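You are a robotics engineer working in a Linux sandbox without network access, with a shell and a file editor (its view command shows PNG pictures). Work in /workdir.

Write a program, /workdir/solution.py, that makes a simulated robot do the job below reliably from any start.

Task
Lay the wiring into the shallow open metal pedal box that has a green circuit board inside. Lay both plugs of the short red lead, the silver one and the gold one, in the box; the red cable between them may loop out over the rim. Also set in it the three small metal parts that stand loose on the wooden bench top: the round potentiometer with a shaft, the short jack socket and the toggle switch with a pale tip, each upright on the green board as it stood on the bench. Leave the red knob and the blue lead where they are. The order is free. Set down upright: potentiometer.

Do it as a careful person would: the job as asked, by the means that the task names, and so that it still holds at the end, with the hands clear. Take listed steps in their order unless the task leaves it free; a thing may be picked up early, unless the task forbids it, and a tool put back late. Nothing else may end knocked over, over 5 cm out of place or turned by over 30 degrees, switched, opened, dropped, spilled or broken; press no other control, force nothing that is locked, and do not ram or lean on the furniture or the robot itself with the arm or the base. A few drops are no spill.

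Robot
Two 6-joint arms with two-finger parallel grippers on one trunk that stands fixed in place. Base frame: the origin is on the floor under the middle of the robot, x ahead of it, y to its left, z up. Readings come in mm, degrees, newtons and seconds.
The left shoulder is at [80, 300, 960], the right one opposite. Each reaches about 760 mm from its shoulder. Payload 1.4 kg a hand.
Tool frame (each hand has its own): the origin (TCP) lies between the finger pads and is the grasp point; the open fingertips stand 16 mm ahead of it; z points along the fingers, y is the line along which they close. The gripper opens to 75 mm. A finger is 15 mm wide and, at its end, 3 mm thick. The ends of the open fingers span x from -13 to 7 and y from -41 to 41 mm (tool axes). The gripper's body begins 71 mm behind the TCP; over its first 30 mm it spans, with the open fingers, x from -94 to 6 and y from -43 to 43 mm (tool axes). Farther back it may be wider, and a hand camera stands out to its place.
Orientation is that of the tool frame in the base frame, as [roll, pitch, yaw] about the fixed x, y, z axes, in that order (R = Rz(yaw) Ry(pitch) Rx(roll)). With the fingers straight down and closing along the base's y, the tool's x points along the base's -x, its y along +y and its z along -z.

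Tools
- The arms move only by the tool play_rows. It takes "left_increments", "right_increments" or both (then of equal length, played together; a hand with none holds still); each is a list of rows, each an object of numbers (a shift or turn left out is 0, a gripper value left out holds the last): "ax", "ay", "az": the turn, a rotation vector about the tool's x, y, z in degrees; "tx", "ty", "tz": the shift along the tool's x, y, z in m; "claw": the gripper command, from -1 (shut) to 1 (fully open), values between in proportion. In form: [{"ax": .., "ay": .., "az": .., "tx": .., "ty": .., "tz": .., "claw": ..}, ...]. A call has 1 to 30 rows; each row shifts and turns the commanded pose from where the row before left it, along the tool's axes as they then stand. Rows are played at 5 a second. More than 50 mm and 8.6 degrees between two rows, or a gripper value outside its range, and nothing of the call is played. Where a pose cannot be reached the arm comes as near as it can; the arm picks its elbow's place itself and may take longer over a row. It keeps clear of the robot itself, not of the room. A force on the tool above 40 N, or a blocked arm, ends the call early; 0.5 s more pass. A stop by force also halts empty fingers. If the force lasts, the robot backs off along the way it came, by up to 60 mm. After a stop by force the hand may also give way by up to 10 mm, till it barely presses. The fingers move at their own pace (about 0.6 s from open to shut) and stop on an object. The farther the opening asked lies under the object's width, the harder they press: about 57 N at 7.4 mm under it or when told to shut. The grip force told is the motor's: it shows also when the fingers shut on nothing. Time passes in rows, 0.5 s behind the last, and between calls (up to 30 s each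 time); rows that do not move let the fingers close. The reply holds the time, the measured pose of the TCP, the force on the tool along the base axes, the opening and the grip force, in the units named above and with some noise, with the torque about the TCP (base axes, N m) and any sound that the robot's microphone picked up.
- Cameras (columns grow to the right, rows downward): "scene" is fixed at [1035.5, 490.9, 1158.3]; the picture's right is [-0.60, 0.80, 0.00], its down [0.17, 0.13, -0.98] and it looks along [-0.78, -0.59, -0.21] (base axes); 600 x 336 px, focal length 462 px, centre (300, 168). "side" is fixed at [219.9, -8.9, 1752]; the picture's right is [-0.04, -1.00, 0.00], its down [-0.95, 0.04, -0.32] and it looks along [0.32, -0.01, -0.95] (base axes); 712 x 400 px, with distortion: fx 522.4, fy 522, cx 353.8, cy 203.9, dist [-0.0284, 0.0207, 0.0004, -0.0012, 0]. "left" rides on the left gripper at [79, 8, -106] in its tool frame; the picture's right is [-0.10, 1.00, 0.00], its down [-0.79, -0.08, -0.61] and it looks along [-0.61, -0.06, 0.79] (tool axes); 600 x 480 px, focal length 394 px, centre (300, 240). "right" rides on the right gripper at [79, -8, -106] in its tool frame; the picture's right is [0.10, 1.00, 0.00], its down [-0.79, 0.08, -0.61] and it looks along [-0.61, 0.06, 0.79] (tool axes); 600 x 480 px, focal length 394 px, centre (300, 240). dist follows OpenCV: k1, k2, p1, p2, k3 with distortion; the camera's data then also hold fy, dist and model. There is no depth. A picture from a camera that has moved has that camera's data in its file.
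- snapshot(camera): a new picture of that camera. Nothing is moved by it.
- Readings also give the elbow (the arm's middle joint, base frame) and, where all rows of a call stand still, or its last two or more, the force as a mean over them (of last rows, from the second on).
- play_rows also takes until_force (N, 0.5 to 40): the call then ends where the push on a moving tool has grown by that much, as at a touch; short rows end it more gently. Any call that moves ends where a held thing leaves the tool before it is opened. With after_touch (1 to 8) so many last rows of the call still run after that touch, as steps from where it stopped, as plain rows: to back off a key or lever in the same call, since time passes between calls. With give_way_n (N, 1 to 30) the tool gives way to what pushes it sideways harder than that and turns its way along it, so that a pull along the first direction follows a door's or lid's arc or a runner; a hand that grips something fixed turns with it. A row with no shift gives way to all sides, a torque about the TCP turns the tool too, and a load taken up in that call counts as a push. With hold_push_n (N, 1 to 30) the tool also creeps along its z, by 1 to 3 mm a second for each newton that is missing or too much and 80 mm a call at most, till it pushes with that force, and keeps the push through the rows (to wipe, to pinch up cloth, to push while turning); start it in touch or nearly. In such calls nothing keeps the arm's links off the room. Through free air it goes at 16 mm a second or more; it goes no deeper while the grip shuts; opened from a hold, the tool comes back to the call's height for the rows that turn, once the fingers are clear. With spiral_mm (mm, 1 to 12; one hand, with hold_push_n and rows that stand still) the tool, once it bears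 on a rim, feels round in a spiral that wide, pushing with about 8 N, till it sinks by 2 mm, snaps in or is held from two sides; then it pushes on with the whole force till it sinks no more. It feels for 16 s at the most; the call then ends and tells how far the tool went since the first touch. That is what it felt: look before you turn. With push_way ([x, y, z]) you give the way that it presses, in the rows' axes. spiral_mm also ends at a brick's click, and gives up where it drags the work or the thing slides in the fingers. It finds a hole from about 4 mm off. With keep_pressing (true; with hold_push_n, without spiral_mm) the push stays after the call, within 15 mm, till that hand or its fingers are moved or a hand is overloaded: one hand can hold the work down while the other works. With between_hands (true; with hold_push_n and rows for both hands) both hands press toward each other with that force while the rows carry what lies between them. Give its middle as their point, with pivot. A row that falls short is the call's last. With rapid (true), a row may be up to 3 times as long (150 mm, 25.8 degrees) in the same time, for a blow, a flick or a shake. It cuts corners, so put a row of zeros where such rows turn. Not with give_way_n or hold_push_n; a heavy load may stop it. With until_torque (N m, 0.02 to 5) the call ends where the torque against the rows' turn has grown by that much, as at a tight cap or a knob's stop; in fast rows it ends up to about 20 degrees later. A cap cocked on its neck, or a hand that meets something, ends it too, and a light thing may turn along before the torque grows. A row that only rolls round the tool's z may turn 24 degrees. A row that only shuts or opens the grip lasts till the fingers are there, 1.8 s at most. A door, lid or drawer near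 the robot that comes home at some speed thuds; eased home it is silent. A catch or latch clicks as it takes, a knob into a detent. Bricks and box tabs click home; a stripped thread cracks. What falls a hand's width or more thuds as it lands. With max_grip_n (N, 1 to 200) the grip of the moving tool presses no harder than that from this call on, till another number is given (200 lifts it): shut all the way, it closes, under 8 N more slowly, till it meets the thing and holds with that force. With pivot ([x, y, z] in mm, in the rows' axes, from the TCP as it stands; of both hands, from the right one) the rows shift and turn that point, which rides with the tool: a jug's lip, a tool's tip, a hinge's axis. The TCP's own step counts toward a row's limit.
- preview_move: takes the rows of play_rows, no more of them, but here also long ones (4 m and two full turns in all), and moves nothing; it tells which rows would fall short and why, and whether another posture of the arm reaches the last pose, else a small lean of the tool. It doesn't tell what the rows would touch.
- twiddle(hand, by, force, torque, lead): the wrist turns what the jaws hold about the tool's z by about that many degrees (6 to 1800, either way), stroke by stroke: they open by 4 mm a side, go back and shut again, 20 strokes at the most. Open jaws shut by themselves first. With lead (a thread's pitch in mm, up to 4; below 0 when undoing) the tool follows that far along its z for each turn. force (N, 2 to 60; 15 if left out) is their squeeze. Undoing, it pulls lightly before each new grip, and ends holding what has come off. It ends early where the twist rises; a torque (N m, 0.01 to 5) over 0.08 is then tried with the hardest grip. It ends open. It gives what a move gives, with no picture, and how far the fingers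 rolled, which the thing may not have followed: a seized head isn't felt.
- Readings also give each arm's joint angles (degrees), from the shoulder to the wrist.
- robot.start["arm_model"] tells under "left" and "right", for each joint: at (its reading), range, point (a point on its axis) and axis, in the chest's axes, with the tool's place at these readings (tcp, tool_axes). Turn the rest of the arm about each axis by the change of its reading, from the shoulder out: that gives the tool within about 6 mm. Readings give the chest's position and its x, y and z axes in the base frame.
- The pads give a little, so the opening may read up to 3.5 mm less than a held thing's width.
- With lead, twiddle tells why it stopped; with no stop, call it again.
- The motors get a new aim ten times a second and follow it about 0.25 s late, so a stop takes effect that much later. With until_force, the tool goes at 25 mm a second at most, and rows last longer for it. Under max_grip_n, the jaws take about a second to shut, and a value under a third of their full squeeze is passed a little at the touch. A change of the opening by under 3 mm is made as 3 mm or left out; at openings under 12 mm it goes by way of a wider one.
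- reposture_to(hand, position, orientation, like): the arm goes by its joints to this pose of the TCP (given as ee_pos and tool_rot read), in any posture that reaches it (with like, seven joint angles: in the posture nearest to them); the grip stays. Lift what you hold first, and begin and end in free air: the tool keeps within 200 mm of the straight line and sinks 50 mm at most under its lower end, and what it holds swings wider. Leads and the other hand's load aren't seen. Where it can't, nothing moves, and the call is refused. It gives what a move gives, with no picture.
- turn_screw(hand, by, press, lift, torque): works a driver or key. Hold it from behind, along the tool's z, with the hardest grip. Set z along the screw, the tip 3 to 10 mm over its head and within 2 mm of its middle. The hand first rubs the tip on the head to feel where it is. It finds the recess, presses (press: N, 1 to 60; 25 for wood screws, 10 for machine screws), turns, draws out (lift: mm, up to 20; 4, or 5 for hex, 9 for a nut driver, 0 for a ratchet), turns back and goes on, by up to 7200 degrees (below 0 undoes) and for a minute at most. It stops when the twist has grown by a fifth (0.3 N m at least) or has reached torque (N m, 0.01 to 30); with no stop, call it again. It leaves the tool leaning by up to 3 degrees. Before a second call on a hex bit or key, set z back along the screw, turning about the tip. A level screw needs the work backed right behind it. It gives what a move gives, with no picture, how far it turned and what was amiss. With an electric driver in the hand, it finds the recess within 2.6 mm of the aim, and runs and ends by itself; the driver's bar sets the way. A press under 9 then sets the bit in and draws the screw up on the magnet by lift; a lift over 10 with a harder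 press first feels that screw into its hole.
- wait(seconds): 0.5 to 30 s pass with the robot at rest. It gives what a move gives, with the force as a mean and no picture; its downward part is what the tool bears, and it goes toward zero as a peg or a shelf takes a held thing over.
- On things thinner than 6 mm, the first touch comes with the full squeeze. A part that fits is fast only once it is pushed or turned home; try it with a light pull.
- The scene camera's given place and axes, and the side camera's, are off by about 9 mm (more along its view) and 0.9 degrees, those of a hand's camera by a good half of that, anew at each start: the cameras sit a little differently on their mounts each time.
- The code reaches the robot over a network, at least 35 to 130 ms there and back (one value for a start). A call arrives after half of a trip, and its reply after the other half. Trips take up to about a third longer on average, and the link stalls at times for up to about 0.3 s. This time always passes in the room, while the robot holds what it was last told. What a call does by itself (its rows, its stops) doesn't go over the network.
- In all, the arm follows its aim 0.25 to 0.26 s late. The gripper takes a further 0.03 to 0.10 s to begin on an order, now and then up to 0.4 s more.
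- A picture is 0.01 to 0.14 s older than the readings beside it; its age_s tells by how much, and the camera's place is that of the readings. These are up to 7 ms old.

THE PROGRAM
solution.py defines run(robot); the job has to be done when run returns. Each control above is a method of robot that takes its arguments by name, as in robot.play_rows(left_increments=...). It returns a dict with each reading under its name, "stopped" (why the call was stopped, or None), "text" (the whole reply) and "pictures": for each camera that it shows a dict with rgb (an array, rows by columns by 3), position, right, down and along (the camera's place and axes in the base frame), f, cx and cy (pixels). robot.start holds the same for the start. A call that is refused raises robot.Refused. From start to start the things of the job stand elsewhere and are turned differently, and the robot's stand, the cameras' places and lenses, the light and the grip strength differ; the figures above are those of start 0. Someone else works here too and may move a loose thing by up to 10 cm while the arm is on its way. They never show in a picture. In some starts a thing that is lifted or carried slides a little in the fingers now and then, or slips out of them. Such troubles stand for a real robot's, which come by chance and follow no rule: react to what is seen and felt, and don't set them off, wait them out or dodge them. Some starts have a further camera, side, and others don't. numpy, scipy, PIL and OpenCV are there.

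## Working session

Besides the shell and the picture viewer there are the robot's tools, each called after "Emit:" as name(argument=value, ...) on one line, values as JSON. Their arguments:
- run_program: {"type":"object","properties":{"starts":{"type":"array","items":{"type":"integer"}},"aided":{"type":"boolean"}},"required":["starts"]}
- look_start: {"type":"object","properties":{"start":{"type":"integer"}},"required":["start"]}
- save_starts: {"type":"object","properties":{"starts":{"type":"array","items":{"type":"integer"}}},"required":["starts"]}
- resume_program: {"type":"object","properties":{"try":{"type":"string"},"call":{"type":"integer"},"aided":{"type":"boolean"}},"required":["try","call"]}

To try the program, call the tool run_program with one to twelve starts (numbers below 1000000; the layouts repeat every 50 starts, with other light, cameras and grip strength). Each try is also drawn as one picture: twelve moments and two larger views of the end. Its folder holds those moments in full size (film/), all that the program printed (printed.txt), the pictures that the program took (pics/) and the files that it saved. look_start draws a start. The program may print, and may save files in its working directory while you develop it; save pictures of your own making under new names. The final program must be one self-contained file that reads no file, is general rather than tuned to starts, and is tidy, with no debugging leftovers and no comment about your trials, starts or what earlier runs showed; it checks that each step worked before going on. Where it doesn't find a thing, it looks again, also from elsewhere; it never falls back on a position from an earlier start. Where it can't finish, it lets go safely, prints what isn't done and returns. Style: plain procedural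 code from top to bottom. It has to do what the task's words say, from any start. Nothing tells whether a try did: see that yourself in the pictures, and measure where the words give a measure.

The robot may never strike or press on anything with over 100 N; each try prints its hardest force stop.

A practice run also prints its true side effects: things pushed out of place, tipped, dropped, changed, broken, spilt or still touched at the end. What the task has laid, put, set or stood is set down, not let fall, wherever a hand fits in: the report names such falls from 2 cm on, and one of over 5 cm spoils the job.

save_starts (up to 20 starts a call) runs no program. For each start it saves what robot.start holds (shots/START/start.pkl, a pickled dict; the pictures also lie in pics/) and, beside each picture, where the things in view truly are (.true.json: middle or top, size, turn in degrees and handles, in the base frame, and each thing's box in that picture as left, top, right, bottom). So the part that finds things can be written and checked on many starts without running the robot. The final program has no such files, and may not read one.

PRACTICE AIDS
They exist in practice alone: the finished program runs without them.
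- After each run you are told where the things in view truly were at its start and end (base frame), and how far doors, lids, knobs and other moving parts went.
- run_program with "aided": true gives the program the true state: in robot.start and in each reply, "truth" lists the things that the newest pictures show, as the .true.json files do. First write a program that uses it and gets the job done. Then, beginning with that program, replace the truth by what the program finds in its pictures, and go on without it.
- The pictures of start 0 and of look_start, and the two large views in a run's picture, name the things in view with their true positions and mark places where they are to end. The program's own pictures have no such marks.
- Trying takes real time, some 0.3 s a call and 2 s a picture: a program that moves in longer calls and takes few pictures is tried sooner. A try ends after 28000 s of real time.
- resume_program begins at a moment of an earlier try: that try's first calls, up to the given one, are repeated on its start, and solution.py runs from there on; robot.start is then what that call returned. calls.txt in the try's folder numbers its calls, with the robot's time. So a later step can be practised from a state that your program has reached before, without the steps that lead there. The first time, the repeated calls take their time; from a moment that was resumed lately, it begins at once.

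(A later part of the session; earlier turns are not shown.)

Emit:
run_program(starts=[0,22,14], aided=true)

```text
start 0: the program ran to its end; ended at 166 s after 101 calls; force stops 0; side effects: none; picture: runs/005_start0/film.png
truly, at the start (base frame, mm): red lead silver plug middle [513.0, -185.0, 867.0], turned -90.0 degrees; open pedal chassis middle [583.0, -31.0, 880.0], turned -3.0 degrees; red lead gold plug middle [513.0, -245.0, 867.0], turned 90.0 degrees; potentiometer middle [492.0, 122.0, 875.0], turned 36.0 degrees; spare jack middle [530.0, 184.0, 868.0], turned 136.0 degrees; spare toggle middle [610.0, 49.0, 880.0], turned -130.0 degrees; blue lead silver plug middle [513.0, -325.0, 867.0], turned -90.0 degrees; spare knob middle [520.0, 230.0, 867.0], turned 90.0 degrees; blue lead gold plug middle [513.0, -385.0, 867.0], turned 90.0 degrees; blue lead middle [625.0, -349.0, 864.0]; red lead middle [625.0, -209.0, 864.0]; rechargeable battery middle [550.0, -505.0, 889.0], turned -90.0 degrees; rechargeable battery middle [550.0, -535.0, 889.0], turned -90.0 degrees; battery holder middle [550.0, -550.0, 871.0], turned -90.0 degrees; rechargeable battery middle [550.0, -565.0, 889.0], turned -90.0 degrees; rechargeable battery middle [550.0, -595.0, 889.0], turned -90.0 degrees
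truly, at the end (base frame, mm): red lead silver plug middle [513.0, -185.0, 867.0], turned -90.0 degrees; open pedal chassis middle [583.0, -31.0, 880.0], turned -3.0 degrees; red lead gold plug middle [513.0, -245.0, 867.0], turned 90.0 degrees; potentiometer middle [492.0, 122.0, 875.0], turned 36.0 degrees; spare jack middle [530.0, 184.0, 868.0], turned 136.0 degrees; spare toggle middle [610.0, 49.0, 880.0], turned -130.0 degrees; spare knob middle [520.0, 230.0, 867.0], turned 90.0 degrees; blue lead silver plug middle [513.0, -325.0, 867.0], turned -90.0 degrees; red lead middle [625.0, -209.0, 864.0]; blue lead gold plug middle [513.0, -385.0, 867.0], turned 90.0 degrees; guitar lead silver plug middle [731.0, -157.0, 867.0], turned 151.0 degrees; blue lead middle [625.0, -349.0, 864.0]; polishing cloth middle [785.0, 510.0, 863.0], its own corners [[730.0, 576.0, 863.0], [740.0, 437.0, 863.0], [840.0, 444.0, 863.0], [830.0, 583.0, 863.0]], 100% lying open
truly, parts that move: tuner power switch turns from -12 (shut) to 12 (open) degrees: -12 at the start, -12 to -12 on the way, -12 at the end
27.9, 31.8, 0.0, 74.7, 31.9, 103.0, 14.7]
right t 104.7 cmd [467.6 -91.3 990.1] err [ 1.1  1.5 -3.7] [-0.3  0.6 -0.3] F [6.6, 2.9, 2.6] w 0.0 None q [26.1, 12.9, 0.0, 96.3, 28.5, 85.7, -4.6]
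right t 108.4 cmd [548.5 -42.7 949.7] err [-1.7 -3.8  2. ] [0.3 0.  0.5] F [-6.0, -3.4, -2.3] w 0.0 None q [28.1, 34.0, 0.0, 74.5, 29.1, 92.8, 3.4]
right t 111.8 cmd [523.3 -80.4 990.7] err [-1.3  2.3  3.7] [ 0.3 -0.7  0.7] F [-0.8, -0.5, 0.2] w 0.0 None q [26.3, 36.8, 0.0, 55.4, 56.5, 93.8, 6.3]
right t 115.9 cmd [466.7   9.4 999.6] err [ 0.6 -0.1  4. ] [ 0.5 -0.2  0.5] F [1.5, 0.7, 0.2] w 0.0 None q [40.3, 42.8, 0.0, 42.2, 68.8, 107.6, 32.6]
right t 121.9 cmd [467.5 -14.5 967.2] err [ 0.7  1.9 -5.9] [-0.5  0.6 -0.3] F [6.8, 5.3, 2.3] w 0.0 None q [34.8, 25.7, 0.0, 82.7, 33.6, 88.3, -2.1]
right t 124.9 cmd [ 544.7 -112.2  965.5] err [-3.5  0.2  3.9] [0.1 0.3 0.5] F [-1.3, 0.1, -0.3] w 0.0 None q [21.8, 26.2, 0.0, 82.1, 29.5, 92.1, 2.6]
right t 130.7 cmd [539.9  -8.1 958.6] err [1.8 0.9 4.7] [ 0.7 -0.1  0.4] F [-8.0, -7.0, -4.2] w 0.0 None q [34.1, 52.3, 0.0, 36.1, 60.1, 105.8, 25.1]
right t 137.7 cmd [ 539.2 -177.4 1018.1] err [ 2.9  0.1 -5.2] [-0.4  0.9 -0.3] F [5.2, 1.1, 2.2] w 0.0 None q [10.2, 23.1, 0.0, 76.6, 40.2, 72.9, -19.0]
right t 141.8 cmd [ 553.4 -123.6  959. ] err [ 1.3 -1.8  2.8] [-0.2 -0.4 -0.7] F [-11.5, -0.2, -3.3] w 0.0 None q [10.9, 35.8, 0.0, 69.2, 43.1, 52.1, -45.3]
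right t 145.3 cmd [ 527.3 -190.3  993.1] err [ 2.9  2.1 -4. ] [-0.1  0.2  0.5] F [2.7, 1.5, -0.3] w 0.0 None q [8.0, 24.7, 0.0, 77.5, 44.3, 66.5, -31.0]
right t 150.1 cmd [ 552.4 -136.8 1000. ] err [ 1.2 -0.6  3.4] [ 0.4 -0.5  0.6] F [-12.5, -4.1, -6.8] w 0.0 None q [16.5, 40.9, 0.0, 46.2, 62.5, 80.9, -14.9]
right t 154.8 cmd [ 400. -330.  980.] err [ 0.7  2.3 -2.3] [0.3 0.  0.3] F [7.1, 0.0, 2.3] w 0.0 None q [-4.4, 20.6, 0.0, 79.9, 74.5, 89.3, -4.7]
right t 156.7 cmd [ 400. -330.  980.] err [ 0.8  2.8 -2.7] [0.3 0.1 0.5] F [0.6, 0.1, -0.2] w 74.9 None q [-4.3, 20.7, 0.0, 80.0, 74.5, 89.3, -4.7]
unreachable [400.  90. 985.]
right t 162.7 cmd [350. -70. 990.] err [ 2.5 -1.8 -1.3] [-0.4  0.6 -0.7] F [1.5, 0.1, 1.1] w 0.0 None q [24.7, 1.1, 0.0, 109.5, 39.1, 48.8, -47.7]
left t 164.1 cmd [400. 330. 980.] err [ 0.1 -1.3 -0.9] [-0.1  0.4 -0.1] F [1.4, 0.1, -0.4] w 74.9 None q [-4.5, 20.9, 0.0, 79.3, 75.2, 89.6, -4.5]
unreachable [400.  90. 985.]
left t 166.0 cmd [400. 330. 980.] err [ 0.1 -1.8 -1.3] [ 0.   0.4 -0.2] F [4.7, 0.1, 0.5] w 26.6 None q [-4.3, 20.9, 0.0, 79.5, 75.1, 89.6, -4.5]

start 22: the program ran to its end; ended at 158 s after 93 calls; force stops 0; side effects: none; picture: runs/005_start22/film.png
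truly, at the start (base frame, mm): red lead silver plug middle [413.0, -135.0, 867.0], turned -90.0 degrees; open pedal chassis middle [423.0, -33.0, 880.0], turned 94.0 degrees; red lead gold plug middle [413.0, -195.0, 867.0], turned 90.0 degrees; potentiometer middle [395.0, 65.0, 875.0], turned 45.0 degrees; spare jack middle [371.0, 236.0, 868.0], turned -149.0 degrees; spare toggle middle [549.0, 182.0, 880.0], turned -88.0 degrees; spare knob middle [420.0, 280.0, 867.0], turned 90.0 degrees; blue lead silver plug middle [413.0, -275.0, 867.0], turned -90.0 degrees; blue lead gold plug middle [413.0, -335.0, 867.0], turned 90.0 degrees; rechargeable battery middle [450.0, -455.0, 889.0], turned -90.0 degrees; blue lead middle [525.0, -299.0, 864.0]; battery holder middle [450.0, -500.0, 871.0], turned -90.0 degrees; red lead middle [525.0, -159.0, 864.0]; battery tester middle [630.0, -450.0, 901.0], turned -90.0 degrees; guitar lead silver plug middle [631.0, -107.0, 867.0], turned 151.0 degrees; electric guitar middle [788.0, 524.0, 888.0], turned -90.0 degrees
truly, at the end (base frame, mm): red lead silver plug middle [413.0, -135.0, 867.0], turned -90.0 degrees; open pedal chassis middle [423.0, -33.0, 880.0], turned 94.0 degrees; red lead gold plug middle [413.0, -195.0, 867.0], turned 90.0 degrees; potentiometer middle [395.0, 65.0, 875.0], turned 45.0 degrees; spare jack middle [371.0, 236.0, 868.0], turned -149.0 degrees; spare toggle middle [549.0, 182.0, 880.0], turned -88.0 degrees; blue lead gold plug middle [413.0, -335.0, 867.0], turned 90.0 degrees; spare knob middle [420.0, 280.0, 867.0], turned 90.0 degrees; blue lead silver plug middle [413.0, -275.0, 867.0], turned -90.0 degrees; rechargeable battery middle [450.0, -455.0, 889.0], turned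 -90.0 degrees; blue lead middle [525.0, -299.0, 864.0]; rechargeable battery middle [450.0, -485.0, 889.0], turned -90.0 degrees; battery holder middle [450.0, -500.0, 871.0], turned -90.0 degrees; red lead middle [525.0, -159.0, 864.0]; battery tester middle [630.0, -450.0, 901.0], turned -90.0 degrees; guitar lead silver plug middle [631.0, -107.0, 867.0], turned 151.0 degrees
truly, parts that move: tuner power switch turns from -12 (shut) to 12 (open) degrees: -12 at the start, -12 to -12 on the way, -12 at the end; battery tester contact arm turns from 0 (shut) to 110 (open) degrees: -0 at the start, -0 to -0 on the way, -0 at the end; guitar sixth string slides from 0 (shut) to 3 (open) mm: -0 at the start, -0 to -0 on the way, -0 at the end; guitar fifth string slides from 0 (shut) to 3 (open) mm: -0 at the start, -0 to -0 on the way, -0 at the end
 0.0, -0.1] w 75.0 None q [-4.3, 19.9, 0.0, 79.8, 74.8, 89.1, -4.9]
right t 80.4 cmd [ 379.6 -145.2 1049.3] err [-1.5 -2.2 -0.5] [-0.2  0.4 -0.3] F [-5.9, -2.2, -4.7] w 0.0 None q [19.6, 7.6, 0.0, 81.8, 71.3, 66.1, -48.5]
right t 87.9 cmd [391.5 -12.1 957.1] err [-0.5 -2.3  1.8] [0.2 0.1 0.3] F [-5.0, -7.1, -3.4] w 0.0 None q [44.7, 31.3, 0.0, 69.0, 68.9, 113.6, 65.1]
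right t 94.3 cmd [ 322.6  -79.  1037.6] err [ 2.1  2.9 -2. ] [-0.3  0.1 -0. ] F [4.2, 5.9, 4.3] w 0.0 None q [39.4, 12.6, 0.0, 77.1, 76.2, 79.7, -35.4]
right t 97.7 cmd [358.9 -61.6 983.7] err [-1.1 -0.3  5.4] [-0.2 -0.6 -0.4] F [2.9, 3.1, 3.2] w 0.0 None q [35.8, 19.1, 0.0, 79.4, 71.5, 70.3, -63.7]
right t 102.6 cmd [459.3 -82.7 984.2] err [-2.   1.6  2.1] [ 0.2 -0.2  0.5] F [-5.9, -2.7, -1.9] w 0.0 None q [29.2, 44.6, 0.0, 39.9, 85.2, 81.5, -39.6]
right t 112.7 cmd [317.  -69.9 989.8] err [ 0.6  0.4 -0.4] [-0.2  0.5  0.1] F [2.5, 1.7, 2.2] w 0.0 None q [48.8, -12.7, 0.0, 122.7, 27.1, 109.7, 19.9]
right t 117.4 cmd [ 336.9 -157.5 1030.8] err [-0.2 -0.4 -0.8] [-0.1 -0.3 -0.3] F [-3.0, -0.6, -2.1] w 0.0 None q [28.7, -1.1, 0.0, 94.4, 65.5, 97.4, 17.9]
right t 122.3 cmd [ 369.1  -92.9 1019.6] err [ 0.6 -1.8  0.2] [-0.2 -0.2 -0.4] F [-6.1, -4.0, -4.7] w 0.0 None q [32.0, 15.5, 0.0, 77.3, 71.3, 77.3, -38.4]
right t 125.4 cmd [347.5 -11.2 970.5] err [-0.6 -0.7  4.7] [ 0.1 -0.1  0.3] F [-0.8, -2.3, 1.6] w 0.0 None q [43.3, 18.1, 0.0, 85.1, 55.1, 78.9, -26.0]
right t 131.7 cmd [371.4 -50.4 969.6] err [ 0.   0.6 -2.2] [-0.2  0.6  0.4] F [1.1, 0.8, 0.2] w 0.0 None q [46.9, 1.8, 0.0, 114.6, 23.1, 116.8, 27.6]
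right t 137.6 cmd [331.1 -53.  980.8] err [-1.   0.1 -0.4] [-0.3 -0.3 -0.3] F [-2.2, -1.1, -0.3] w 0.0 None q [37.3, 4.9, 0.0, 101.5, 48.5, 69.7, -37.1]
right t 142.9 cmd [340.9  -9.5 986.7] err [-0.2 -1.4  1.3] [ 0.2 -0.1  0.2] F [-3.0, -4.2, -1.5] w 0.0 None q [46.6, 19.3, 0.0, 80.1, 60.2, 96.1, 16.4]
right t 147.2 cmd [ 420.9 -139.5 1037.9] err [ 0.5  1.2 -4.7] [-0.6  0.3 -0.5] F [-0.4, 1.1, -1.0] w 0.0 None q [23.2, 19.9, 0.0, 68.8, 71.6, 82.7, -20.1]
right t 151.2 cmd [365.8 -45.8 980.8] err [ 0.2 -1.4 -0.9] [-0.5  0.6 -0.4] F [1.0, 1.0, 0.8] w 0.0 None q [35.9, 11.7, 0.0, 93.4, 48.9, 74.0, -28.7]
right t 156.3 cmd [ 400. -330.  980.] err [-1.5  1.7  3. ] [0.2 0.  0.6] F [-7.0, 0.7, -2.5] w 0.0 None q [-4.4, 20.1, 0.0, 79.5, 75.4, 89.4, -4.9]
right t 157.7 cmd [ 400. -330.  980.] err [-1.4  0.6  2.8] [ 0.  -0.   0.3] F [-4.1, 1.6, -1.8] w 74.6 None q [-4.5, 20.1, 0.0, 79.5, 75.4, 89.6, -4.8]

start 14: the program ran to its end; ended at 170 s after 94 calls; force stops 0; side effects: none; picture: runs/005_start14/film.png
truly, at the start (base frame, mm): red lead silver plug middle [463.0, -185.0, 867.0], turned -90.0 degrees; open pedal chassis middle [457.0, 3.0, 880.0], turned -31.0 degrees; red lead gold plug middle [463.0, -245.0, 867.0], turned 90.0 degrees; potentiometer middle [584.0, 55.0, 875.0], turned -91.0 degrees; spare jack middle [581.0, 251.0, 868.0], turned 67.0 degrees; spare toggle middle [485.0, 110.0, 880.0], turned 60.0 degrees; blue lead silver plug middle [463.0, -325.0, 867.0], turned -90.0 degrees; spare knob middle [470.0, 230.0, 867.0], turned 90.0 degrees; blue lead gold plug middle [463.0, -385.0, 867.0], turned 90.0 degrees; blue lead middle [575.0, -349.0, 864.0]; red lead middle [575.0, -209.0, 864.0]; rechargeable battery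 middle [500.0, -505.0, 889.0], turned -90.0 degrees; rechargeable battery middle [500.0, -535.0, 889.0], turned -90.0 degrees; battery holder middle [500.0, -550.0, 871.0], turned -90.0 degrees; rechargeable battery middle [500.0, -565.0, 889.0], turned -90.0 degrees; rechargeable battery middle [500.0, -595.0, 889.0], turned -90.0 degrees
truly, at the end (base frame, mm): red lead silver plug middle [463.0, -185.0, 867.0], turned -90.0 degrees; open pedal chassis middle [457.0, 3.0, 880.0], turned -31.0 degrees; red lead gold plug middle [463.0, -245.0, 867.0], turned 90.0 degrees; potentiometer middle [584.0, 55.0, 875.0], turned -91.0 degrees; spare jack middle [581.0, 251.0, 868.0], turned 67.0 degrees; spare toggle middle [485.0, 110.0, 880.0], turned 60.0 degrees; blue lead silver plug middle [463.0, -325.0, 867.0], turned -90.0 degrees; blue lead gold plug middle [463.0, -385.0, 867.0], turned 90.0 degrees; spare knob middle [470.0, 230.0, 867.0], turned 90.0 degrees; blue lead middle [575.0, -349.0, 864.0]; rechargeable battery middle [500.0, -505.0, 889.0], turned -90.0 degrees; red lead middle [575.0, -209.0, 864.0]; rechargeable battery middle [500.0, -535.0, 889.0], turned -90.0 degrees; battery holder middle [500.0, -550.0, 871.0], turned -90.0 degrees; rechargeable battery middle [500.0, -565.0, 889.0], turned -90.0 degrees; rechargeable battery middle [500.0, -595.0, 889.0], turned -90.0 degrees
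truly, parts that move: tuner power switch turns from -12 (shut) to 12 (open) degrees: -12 at the start, -12 to -12 on the way, -12 at the end; guitar sixth string slides from 0 (shut) to 3 (open) mm: -0 at the start, -0 to -0 on the way, -0 at the end; fuzz footswitch slides from 0 (shut) to 3 (open) mm: -0 at the start, -0 to -0 on the way, -0 at the end
5, -0.3, 1.3] w 75.1 None q [-4.4, 20.9, 0.0, 78.9, 75.3, 89.9, -4.4]
right t 87.4 cmd [425.2  23.4 957.1] err [ 0.9 -1.3  3.8] [0.4 0.1 0.1] F [-4.1, -5.0, -1.8] w 0.0 None q [44.8, 47.4, 0.0, 41.8, 79.7, 113.4, 64.3]
right t 94.0 cmd [ 357.4  -44.8 1037.6] err [ 1.7  1.6 -3.9] [-0.8  0.2  0. ] F [5.3, 4.8, 3.9] w 0.0 None q [40.1, 25.0, 0.0, 60.7, 80.6, 79.9, -36.0]
right t 97.3 cmd [393.4 -26.7 983.7] err [-2.2 -1.   2.6] [-0.3 -0.2 -0.3] F [-3.1, -2.1, -1.6] w 0.0 None q [36.9, 31.7, 0.0, 61.7, 77.0, 70.2, -63.6]
right t 107.0 cmd [351.7 -35.8 989.8] err [ 0.3 -1.1 -2.4] [-0.7  0.6  0.4] F [3.5, 2.1, 1.5] w 0.0 None q [47.8, -2.0, 0.0, 113.9, 25.1, 108.3, 18.0]
right t 112.0 cmd [ 373.1 -123.  1030.8] err [-1.6 -0.6  1.2] [-0.  -0.3  0.2] F [-5.4, -3.2, -5.4] w 0.0 None q [30.8, 9.5, 0.0, 82.6, 66.9, 97.6, 18.6]
right t 117.2 cmd [ 404.2  -57.8 1019.6] err [ 0.3 -2.8  2.1] [ 0.1 -0.3 -0.5] F [-5.4, -3.3, -3.1] w 0.0 None q [33.3, 27.5, 0.0, 60.2, 75.9, 77.2, -37.9]
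right t 120.5 cmd [381.1  23.5 970.5] err [ 0.8 -2.3  4.5] [ 0.3 -0.2  0.5] F [0.7, -0.7, 1.4] w 0.0 None q [43.2, 29.8, 0.0, 68.5, 60.1, 78.4, -27.1]
right t 127.0 cmd [405.7 -15.3 969.6] err [-0.1 -1.4 -4.2] [-0.5  0.9  0.2] F [1.9, 1.5, 0.5] w 0.0 None q [46.4, 12.1, 0.0, 103.4, 23.9, 116.0, 26.5]
right t 133.4 cmd [365.5 -18.6 980.8] err [-2.4 -1.1  0.1] [-0.2 -0.4 -0.2] F [-2.4, -1.6, -0.4] w 0.0 None q [38.2, 15.2, 0.0, 89.2, 50.4, 69.5, -37.4]
right t 139.1 cmd [374.4  25.  986.7] err [-0.8 -1.9  2.1] [ 0.1 -0.2  0.3] F [-4.4, -4.9, -3.2] w 0.0 None q [46.5, 31.4, 0.0, 62.4, 65.7, 95.8, 15.3]
right t 143.6 cmd [ 456.8 -103.5 1037.9] err [-1.5 -1.4  0.5] [-0.2 -0.1 -0.1] F [-9.5, -4.6, -6.6] w 0.0 None q [25.4, 32.7, 0.0, 48.6, 78.2, 82.9, -19.2]
right t 148.1 cmd [400.  -10.9 980.8] err [ 1.9 -2.2 -4.4] [-0.9  0.5 -0.4] F [8.4, 5.0, 3.0] w 0.0 None q [36.9, 23.2, 0.0, 79.1, 51.9, 74.3, -29.0]
right t 157.0 cmd [368.5  41.2 988.6] err [-0.5 -1.6  1.8] [0.4 0.5 0.4] F [-1.8, -5.6, -2.6] w 0.0 None q [58.8, 35.3, 0.0, 60.4, 74.5, 134.9, 76.5]
right t 160.5 cmd [434.   67.2 948.8] err [-2.7 -2.7  4.3] [-0.3 -0.2 -0.1] F [-2.6, -3.2, -0.3] w 0.0 None q [53.4, 40.9, 0.0, 61.1, 53.6, 130.6, 54.8]
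right t 168.0 cmd [ 400. -330.  980.] err [ 2.2 -1.3 -3. ] [-0.3  0.3 -0.2] F [6.6, 0.5, 2.3] w 0.0 None q [-4.7, 21.3, 0.0, 79.3, 74.7, 90.0, -4.5]
right t 169.4 cmd [ 400. -330.  980.] err [ 1.8 -1.7 -3.1] [-0.4  0.4  0.2] F [2.2, 0.2, -0.2] w 75.1 None q [-4.7, 21.2, 0.0, 79.4, 74.8, 90.0, -4.8]
```

```bash
cd /workdir/dev; cat > vis0.py <<'E'
import numpy as np, cv2
from scipy import ndimage as ndi
from scipy.optimize import least_squares
from scipy.spatial.transform import Rotation as Ro
def rot(v): return cv2.Rodrigues(np.asarray(v,float))[0]
def unrot(R): return Ro.from_matrix(R).as_rotvec()
def turn(deg): return rot([0,0,np.radians(deg)])
BENCH=860.
BOARD=np.array([50.,38.,37.])
RES=np.array([[36-12*i,26-11*j,38.8] for j in range(3) for i in range(7)],float)
RESC=np.array([(i+j)%3 for j in range(3) for i in range(7)])
def mkview(p):
    R=Ro.from_matrix(np.array([p['right'],p['down'],p['along']]).T).as_matrix()
    rgb=cv2.GaussianBlur(p['rgb'].astype(np.float32),(0,0),.7)
    L=np.log(rgb+8)
    a=L[...,0]-L[...,1]; b=L[...,1]-L[...,2]
    step=lambda x,m,w: np.clip((x-m)/w+.5,0,1)
    green=step(-a,.35,.3)*step(b,.27,.15)
    v=dict(rgb=rgb,pos=np.array(p['position'],float),R=R,f=p['f'],c=np.array([p['cx'],p['cy']])-.5,green=green,
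      dots=[step(a,.65,.4),step(-b,.2,.4),step(a,-.15,.3)*step(-a,-.5,.2)*step(b,.15,.2)])
    return v
def project(v,P):
    q=(np.asarray(P)-v['pos'])@v['R']; return q[...,:2]/np.maximum(q[...,2:],1)*v['f']+v['c']
def onplane(v,uv,z):
    uv=np.asarray(uv,float); d=np.concatenate([(uv-v['c'])/v['f'],np.ones_like(uv[...,:1])],-1)@v['R'].T
    return v['pos']+d*(z-v['pos'][2])/np.minimum(d[...,2:],-1e-3)
def sample(im,uv):
    uv=np.asarray(uv,np.float32); s=uv.shape[:-1]; m=uv.reshape(-1,s[-1],2)
    o=cv2.remap(im,m[...,0],m[...,1],cv2.INTER_LINEAR)
    return o.reshape(s+im.shape[2:])
def coarse_box(v):
    n,lab,st,cen=cv2.connectedComponentsWithStats((v['green']>.5).astype(np.uint8))
    best=None
    g=np.mgrid[-55:56,-55:56][::-1].transpose(1,2,0)*2.
    t=g[20:-20,20:-20]
    for k in 1+np.argsort(-st[1:,4])[:2]:
        if st[k,4]<300: continue
        c=onplane(v,cen[k],BENCH+BOARD[2])
        if np.linalg.norm(c-v['pos'])>700: continue
        uv=project(v,np.dstack([g+c[:2],np.full(g.shape[:2],c[2])]))
        top=np.dstack([sample(m,uv) for m in [v['green']]+v['dots']])
        near=cv2.blur(top[...,0],(9,9))>.3
        top[...,1:]*=near[...,None]
        for yaw in range(0,360,6):
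            q=t@turn(yaw)[:2,:2]
            d=(np.abs(q)-BOARD[:2]).max(-1)
            T=np.zeros(t.shape[:2]+(4,),np.float32)
            T[...,0]=np.clip(-d/4,-1,1)
            e=np.exp(-((q[:,:,None]-RES[:,:2])**2/[32,18]).sum(-1))
            for j in range(3): T[...,1+j]=e@((RESC==j)*4.)+e.sum(-1)*2-1
            s=cv2.matchTemplate(top,T,cv2.TM_CCORR)
            _,m,_,at=cv2.minMaxLoc(s)
            if best is None or m>best[0]: best=(m,np.r_[c[:2]+(np.array(at)-20)*2,BENCH],turn(yaw))
    return best
def box_marks(v,p,R,reach):
    """measure: returns model pts, normals(2D), measured px"""
    P=[];N=[];U=[]
    o=np.mgrid[-12:13,-12:13].reshape(2,-1).T/12.
    for r,c in zip(RES,RESC):
        u=project(v,p+R@r)
        e=project(v,p+(r+np.diag([4.+reach,1.5+reach,1.5]))@R.T)-u
        S=e.T@e*1.6+np.eye(2)*2
        w0=np.linalg.cholesky(S)
        pts=u+o@w0.T*1.1
        w=sample(v['dots'][c],pts[None])[0]*(np.hypot(*o.T)<1)
        e0=project(v,p+(r+np.diag([8.,3,3]))@R.T)-u
        area=sum(abs(np.linalg.det(e0[[i,j]])) for i,j in((0,1),(0,2),(1,2)))
        got=w.sum()*np.linalg.det(w0)*1.21/144/area
        if .45<got<1.7:
            m=w@pts/w.sum(); P+=[r,r];N+=[[1,0],[0,1]];U+=[m,m]
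    nres=len(P)//2
    gr=v['rgb'][...,1]-v['rgb'][...,0]
    gr=np.maximum(gr,0)*cv2.dilate(v['green'],np.ones((5,5)))
    eye=R.T@(v['pos']-p)
    for ax in (0,1):
      for sg in(-1,1):
        if (eye[2]-BOARD[2])<.55*(sg*eye[ax]-BOARD[ax]): continue
        for s in np.linspace(-.9,.9,9):
            r=BOARD.copy(); r[ax]*=sg; r[1-ax]*=s
            u,ut,uo=project(v,p+np.array([r,r+np.eye(3)[1-ax],r+np.eye(3)[ax]*sg])@R.T)
            t=(ut-u)/np.linalg.norm(ut-u); n=np.array([t[1],-t[0]]); sc=n@(uo-u); n*=np.sign(sc)
            L=int(abs(sc)*reach*2+3)*2
            k=np.arange(-L,L+1)/2
            pts=u+k[None,:,None]*n+np.arange(-2,3)[:,None,None]*t
            if pts.min()<0 or (pts.max((0,1))>[599,479]).any(): continue
            pr=sample(gr,pts).mean(0); d=pr[:-2]-pr[2:]; i=d.argmax()
            if 0<i<len(d)-1 and d[i]>5 and pr[-1]<.5*pr[0]:
                P.append(r);N.append(n);U.append(u+n*(k[i+1]+.25*(d[i+1]-d[i-1])/(2*d[i]-d[i-1]-d[i+1]+1e-6)))
    return np.array(P),np.array(N,float),np.array(U),nres
def fit_box(v,p,R):
    for reach in (4,3,2,1,1):
        P,N,U,nres=box_marks(v,p,R,reach)
        if len(P)<16: return None
        f=lambda x: np.r_[((project(v,p+x[:3]+P@(rot(x[3:]/100)@R).T)-U)*N).sum(1),x/15]
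        s=least_squares(f,np.zeros(6),loss='cauchy',f_scale=reach*.6)
        p=p+s.x[:3];R=rot(s.x[3:]/100)@R
    return p,R,P,N,U,s.fun[:-6],nres
E
cat > t_box.py <<'E'
from vis0 import *
import pickle,sys,time
np.set_printoptions(precision=1,suppress=True,linewidth=150)
out=[];ims=[]
for run in sys.argv[1:]:
    d=pickle.load(open(f'/workdir/runs/{run}/log.pkl','rb'))
    T={t['name']:t for t in d['start']['truth']}['open pedal chassis']
    for i,r in enumerate(d['log']):
        h=list(r['pictures'])[0]; v=mkview(r['pictures'][h]); t0=time.time()
        b=coarse_box(v)
        if b is None: continue
        f=fit_box(v,b[1],b[2])
        if f is None: print(run,i,h,'fail',b[0]); continue
        p,R,P,N,U,res,n=f
        e=np.degrees(unrot(turn(T['yaw'])@R.T))
        print(run,i,h,round(b[0]),p-np.array(T['centre'])+[0,0,20],e,n,len(P)-2*n,np.round(np.median(np.abs(res)),2),round(time.time()-t0,1))
        out.append(dict(run=run,h=h,i=i,read=r['read'],pos=v['pos'],R=v['R'],bp=p,bR=R,P=P,N=N,U=U,res=res,T=T,am=d['start']['arm_model'],chest=d['start']['chest position']))
pickle.dump(out,open('boxfits.pkl','wb'))
E
python3 t_box.py 005_start0 005_start22 005_start14 | cut -c5-
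```

```text
start0 0 left 1721 [ -1.2 -17.1  -0.7] [ 3.8 -0.1 -2.2] 16 31 0.11 0.5
start0 1 left 1617 [  0.8 -13.7   0.6] [ 3.2 -0.3 -2.6] 14 34 0.2 0.5
start0 2 left 1504 [ -0.6 -15.9  -7.4] [ 4.7  0.7 -2.5] 11 36 0.18 0.5
start0 3 left 1804 [  6.2 -16.   -1.6] [ 3.8  0.8 -2.8] 18 34 0.16 0.6
start0 4 left 1577 [  0.9 -15.6   0.1] [ 3.9  0.7 -2.8] 10 36 0.17 1.1
start0 5 left 1635 [ -4.  -11.   -5.8] [ 2.8 -0.7 -3.1] 13 36 0.1 0.5
start0 6 left 1481 [ -3.2 -11.3   0.6] [ 3.6 -0.8 -1.9] 12 34 0.23 1.1
start0 7 left 1710 [ -6.4 -10.   -6.6] [ 2.5 -0.5 -3.1] 14 36 0.12 0.5
start0 8 left 1675 [ -6.  -10.2  -1.4] [ 3.1 -1.  -2.2] 15 32 0.19 0.5
start0 9 left 1683 [ 12.6 -16.1   0.6] [ 3.7  1.5 -3. ] 14 35 0.14 0.5
start0 10 left 1329 [  4.1 -13.8   3.8] [ 3.8  0.4 -2.4] 13 33 0.14 1.1
start0 11 left 923 [ -2.1 -10.9   0.1] [ 2.1 -0.8 -2.4] 14 25 0.14 0.5
start0 12 left 1371 [ -0.1 -12.    2.3] [ 2.7 -0.7 -2.4] 12 34 0.14 0.5
start0 13 left 1413 [ -3.6 -13.4  -1.3] [ 2.4 -0.8 -2.4] 14 35 0.1 0.6
start0 15 right 1572 [-3.4 15.4 -7.1] [-3.1  0.8 -1. ] 11 35 0.14 0.6
start0 16 right 784 [16.  24.1 -9.5] [-0.   2.3  0.6] 6 10 0.2 0.6
start0 17 right 1730 [-3.1  8.7 -2.1] [-2.3  1.2 -1.2] 12 35 0.16 0.5
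start0 18 right 1006 [-5.1  6.7  2.8] [-2.3  1.  -1.4] 7 34 0.15 0.5
start0 19 right 1596 [-3.7  7.1 -1.5] [-2.3  1.1 -1.4] 10 24 0.19 0.6
start0 20 right 1570 [-2.2  7.  -0.7] [-2.4  0.8 -0.8] 9 28 0.12 0.6
start0 21 right 1612 [-3.3 13.3 -6.2] [-2.9  0.9 -1.1] 13 35 0.15 0.6
start0 22 right 1555 [-2.6  7.9 -1.8] [-2.7  0.8 -1.1] 7 34 0.15 0.6
start0 23 right 1372 [-3.6  4.5  1. ] [-2.   1.2 -1.1] 8 33 0.16 0.6
start0 24 right 1729 [-2.8  9.8 -4.7] [-2.6  0.7 -1.1] 17 36 0.16 0.5
start0 25 right 904 [-2.5  3.4  4.2] [-2.1  1.6 -1.5] 7 33 0.18 0.5
start0 26 right fail 648.851806640625
start0 27 right 851 [-11.  -20.3  11.6] [ 1.2 -1.9  1. ] 6 14 0.17 0.5
start0 28 right 1332 [-2.1  7.5  1.6] [-2.4  1.1 -1.3] 7 35 0.11 0.6
start0 29 right fail 191.16575622558594
start22 0 left 1704 [ 1.9  0.5 -6. ] [0.6 0.3 0.2] 12 30 0.16 1.1
start22 1 left 1630 [ 4.4  2.2 -7.5] [ 0.6  0.  -0. ] 11 35 0.24 0.5
start22 2 left 1711 [ 0.7  0.6 -7. ] [0.6 0.6 0.1] 14 35 0.1 0.5
start22 3 left 1708 [ 0.8 -0.2 -6.8] [1.  0.6 0.3] 14 31 0.14 0.5
start22 4 left 1487 [ 1.8 -0.5 -5.7] [1.  0.3 0.1] 12 25 0.17 0.6
start22 5 left 1594 [ 4.2  0.6 -6. ] [ 0.7  0.3 -0.2] 8 36 0.12 0.6
start22 6 left 1717 [ 2.6  3.1 -6.6] [ 0.6  0.5 -0.3] 14 28 0.11 0.5
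start22 7 left 1505 [ 3.1 -3.1 -6.5] [ 0.5 -0.3  0.2] 9 26 0.13 0.5
start22 8 left 1573 [ 6.1 -1.9 -9. ] [0.5 0.2 0. ] 9 34 0.11 1.1
start22 9 left 1629 [ 4.1 -3.8 -8.4] [0.5 0.4 0.2] 7 32 0.16 0.6
start22 10 left 1661 [ 0.4  1.  -6. ] [0.4 0.3 0.2] 13 35 0.11 0.5
start22 11 left 1593 [ 5.7  0.  -7.4] [ 0.7  0.6 -0. ] 16 24 0.17 0.6
start22 12 left 1544 [ 0.4  1.2 -4.8] [ 0.5  0.4 -0.3] 7 35 0.14 0.6
start22 13 left 1543 [ 5.1 -0.  -6.1] [ 0.3 -0.1 -0. ] 7 35 0.15 0.6
start22 15 right 620 [-12.6   2.8 -20.9] [  -5.3    1.2 -179.7] 0 29 0.05 1.1
start22 16 right 1317 [  0.1  -8.1 -18.7] [ 0.7 -3.3  0.6] 13 36 0.11 0.6
start22 17 right 1252 [-10.1  -9.9 -24.1] [ 0.2 -3.6  0.7] 11 27 0.1 0.6
start22 18 right fail 222.14825439453125
start22 20 right 764 [  1.2  -4.9 -28.5] [ 0.6 -3.1 -0. ] 11 34 0.14 0.6
start22 21 right 1267 [ -5.4  -5.1 -24.7] [ 0.1 -3.6  0.6] 7 35 0.08 0.5
start22 22 right 553 [-20.3 -26.    1.9] [   6.2  -11.7 -175.1] 3 22 0.23 0.5
start22 23 right fail 766.4906616210938
start22 24 right fail 888.0501098632812
start22 25 right 852 [ -7.4  -5.8 -24.9] [ 0.1 -3.7  0.4] 9 21 0.14 0.5
start22 26 right 1348 [ -4.6  -8.1 -22. ] [ 0.6 -3.3  0.4] 13 35 0.12 0.6
start22 27 right 530 [ -8.5  -1.7 -18.2] [-0.4 -3.4  0.6] 10 19 0.14 0.5
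start22 28 right 814 [ -8.3  -3.7 -22.2] [ 0.1 -3.7  0.2] 12 16 0.12 0.6
start14 0 left 1105 [  4.5   1.1 -18.1] [-2.4  0.4  2.3] 15 25 0.13 1.1
start14 1 left 1207 [  1.6   2.5 -20.7] [-1.9  0.1  2.4] 7 36 0.11 1.1
start14 2 left 1473 [ -0.6   3.7 -16.3] [-2. -1.  3.] 12 25 0.13 0.6
start14 3 left 1696 [  6.2   1.7 -10.7] [-1.9 -0.6  3.1] 10 32 0.2 0.6
start14 4 left 1491 [  6.6  -0.4 -11.3] [-2.2 -0.1  2.6] 7 35 0.15 0.6
start14 5 left 1580 [  6.4  -0.1 -14.4] [-1.7 -0.4  2.6] 7 35 0.18 0.5
start14 6 left 1234 [  3.4   5.4 -18.4] [-2.5 -0.6  2.2] 15 25 0.1 0.5
start14 7 left 1470 [ -3.6   0.1 -18.1] [-0.7 -0.4  2.9] 7 36 0.07 0.6
start14 8 left 1369 [  0.7  -3.2 -15.8] [-0.2  0.3  2.9] 13 36 0.14 0.5
start14 9 left 1493 [ -4.    1.1 -14.9] [-1.2 -1.   3.4] 12 31 0.1 0.5
start14 10 left 1274 [  2.6   3.6 -15.7] [-1.2 -0.1  2.9] 14 24 0.08 0.5
start14 11 left 1284 [  3.5   0.6 -18.4] [-2.   0.1  2.4] 7 36 0.16 0.5
start14 12 left 1517 [  2.3  -1.6 -17.7] [-1.2 -0.2  2.8] 8 33 0.1 0.5
start14 13 left 1633 [  3.6   3.9 -14.7] [-2.3 -0.8  2.9] 7 36 0.1 0.5
start14 15 right 1694 [-7.5 17.7 -6.1] [-1.7  0.8 -2.9] 16 28 0.14 0.5
start14 16 right 1115 [-2.9 11.8  0.2] [-1.8  1.4 -2.7] 7 26 0.13 0.6
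start14 17 right fail 352.3592529296875
start14 18 right 945 [-9.4 14.1 -0. ] [-1.5  1.6 -3. ] 7 32 0.12 0.5
start14 19 right 1553 [-8.3 13.8 -1.2] [-1.4  1.4 -2.8] 7 36 0.09 0.5
start14 20 right fail 449.90191650390625
start14 21 right 1525 [-2.7 12.4 -3.2] [-2.6  1.7 -3.3] 12 24 0.17 0.5
start14 22 right 1249 [-9.4 12.5 -2.8] [-1.   1.4 -2.4] 10 29 0.13 0.5
start14 23 right 1300 [-0.3 10.3 -0.7] [-2.2  2.2 -2.9] 10 25 0.09 0.5
start14 24 right 1672 [-6.6 16.  -3.5] [-2.3  1.2 -3.1] 8 36 0.07 0.5
start14 25 right 278 [-4.   5.6 -3. ] [-1.3  2.3 -2.6] 7 21 0.09 0.5
start14 26 right 914 [-3.2 10.  -1.2] [-1.9  2.  -3. ] 11 20 0.18 0.5
start14 27 right 1578 [-10.1  19.2  -9.4] [-1.2 -0.1 -2.5] 9 35 0.14 0.5
start14 28 right 1476 [-6.  12.7 -7.7] [-1.1  0.6 -2.3] 14 30 0.16 0.5
```

```bash
cd /workdir/dev; cat > t_col.py <<'E'
from vis0 import *
import pickle
np.set_printoptions(precision=2,suppress=True,linewidth=170)
F=pickle.load(open('boxfits.pkl','rb'))
logs={}
ims=[]
for run,h in [(r,h) for r in('005_start0','005_start22','005_start14') for h in('left','right')]:
    d=logs.setdefault(run,pickle.load(open(f'/workdir/runs/{run}/log.pkl','rb')))
    A=[]
    for f in F:
        if f['run']!=run or f['h']!=h or len(f['P'])<45: continue
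        v=mkview(d['log'][f['i']]['pictures'][h])
        g=lambda P: np.median(sample(v['rgb'],project(v,f['bp']+np.array(P,float)@f['bR'].T)[None])[0],0)
        ring=[[110*np.cos(t),110*np.sin(t),0] for t in np.linspace(0,6.28,60)]
        A.append([g(ring),g([[x,-30,37] for x in range(-20,20,4)])]+[g(RES[RESC==j]+[0,0,1]) for j in range(3)]+[v['rgb'][330:360,260:270].mean((0,1))])
    A=np.array(A); L=np.log(A+8); ab=np.stack([L[...,0]-L[...,1],L[...,1]-L[...,2]],-1)
    m=np.median(ab,0); print(run,h,np.median(A,0)[:2].round(),'wood',m[0],'rel',(m[1:]-m[0]).ravel())
for run,i in [('005_start0',26),('005_start0',16),('005_start22',18),('005_start22',23),('005_start14',17),('005_start14',20)]:
    ims.append(list(logs[run]['log'][i]['pictures'].values())[0]['rgb'][::-1,::-1,::-1])
cv2.imwrite('../m.png',cv2.resize(np.vstack([np.hstack(ims[:3]),np.hstack(ims[3:])]),None,fx=.7,fy=.7,interpolation=cv2.INTER_AREA))
E
python3 t_col.py
```

```text
005_start0 left [[51. 78. 55.]
 [48. 88. 56.]] wood [-0.3   0.31] rel [-0.21  0.1   1.01 -0.11 -0.02 -0.67  0.46 -0.03  0.41 -0.25]
005_start0 right [[45. 79. 52.]
 [49. 94. 59.]] wood [-0.18  0.33] rel [-0.39  0.09  0.77 -0.12 -0.13 -0.62  0.32 -0.05  0.24 -0.3 ]
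005_start22 left [[ 55.  51.  43.]
 [ 62. 116.  72.]] wood [-0.1   0.19] rel [-0.51  0.26  0.82  0.03 -0.24 -0.53  0.23  0.11  0.15 -0.14]
005_start22 right [[ 82.  63.  46.]
 [ 54. 104.  62.]] wood [0.23 0.27] rel [-0.79  0.18  0.43 -0.08 -0.52 -0.57 -0.11  0.   -0.22 -0.27]
005_start14 left [[36. 39. 34.]
 [47. 90. 54.]] wood [-0.12  0.29] rel [-0.46  0.17  0.86 -0.05 -0.21 -0.61  0.27  0.04  0.16 -0.22]
005_start14 right [[ 36.  40.  34.]
 [ 56. 101.  62.]] wood [-0.08  0.35] rel [-0.45  0.09  0.72 -0.14 -0.19 -0.63  0.23 -0.04  0.11 -0.33]
```

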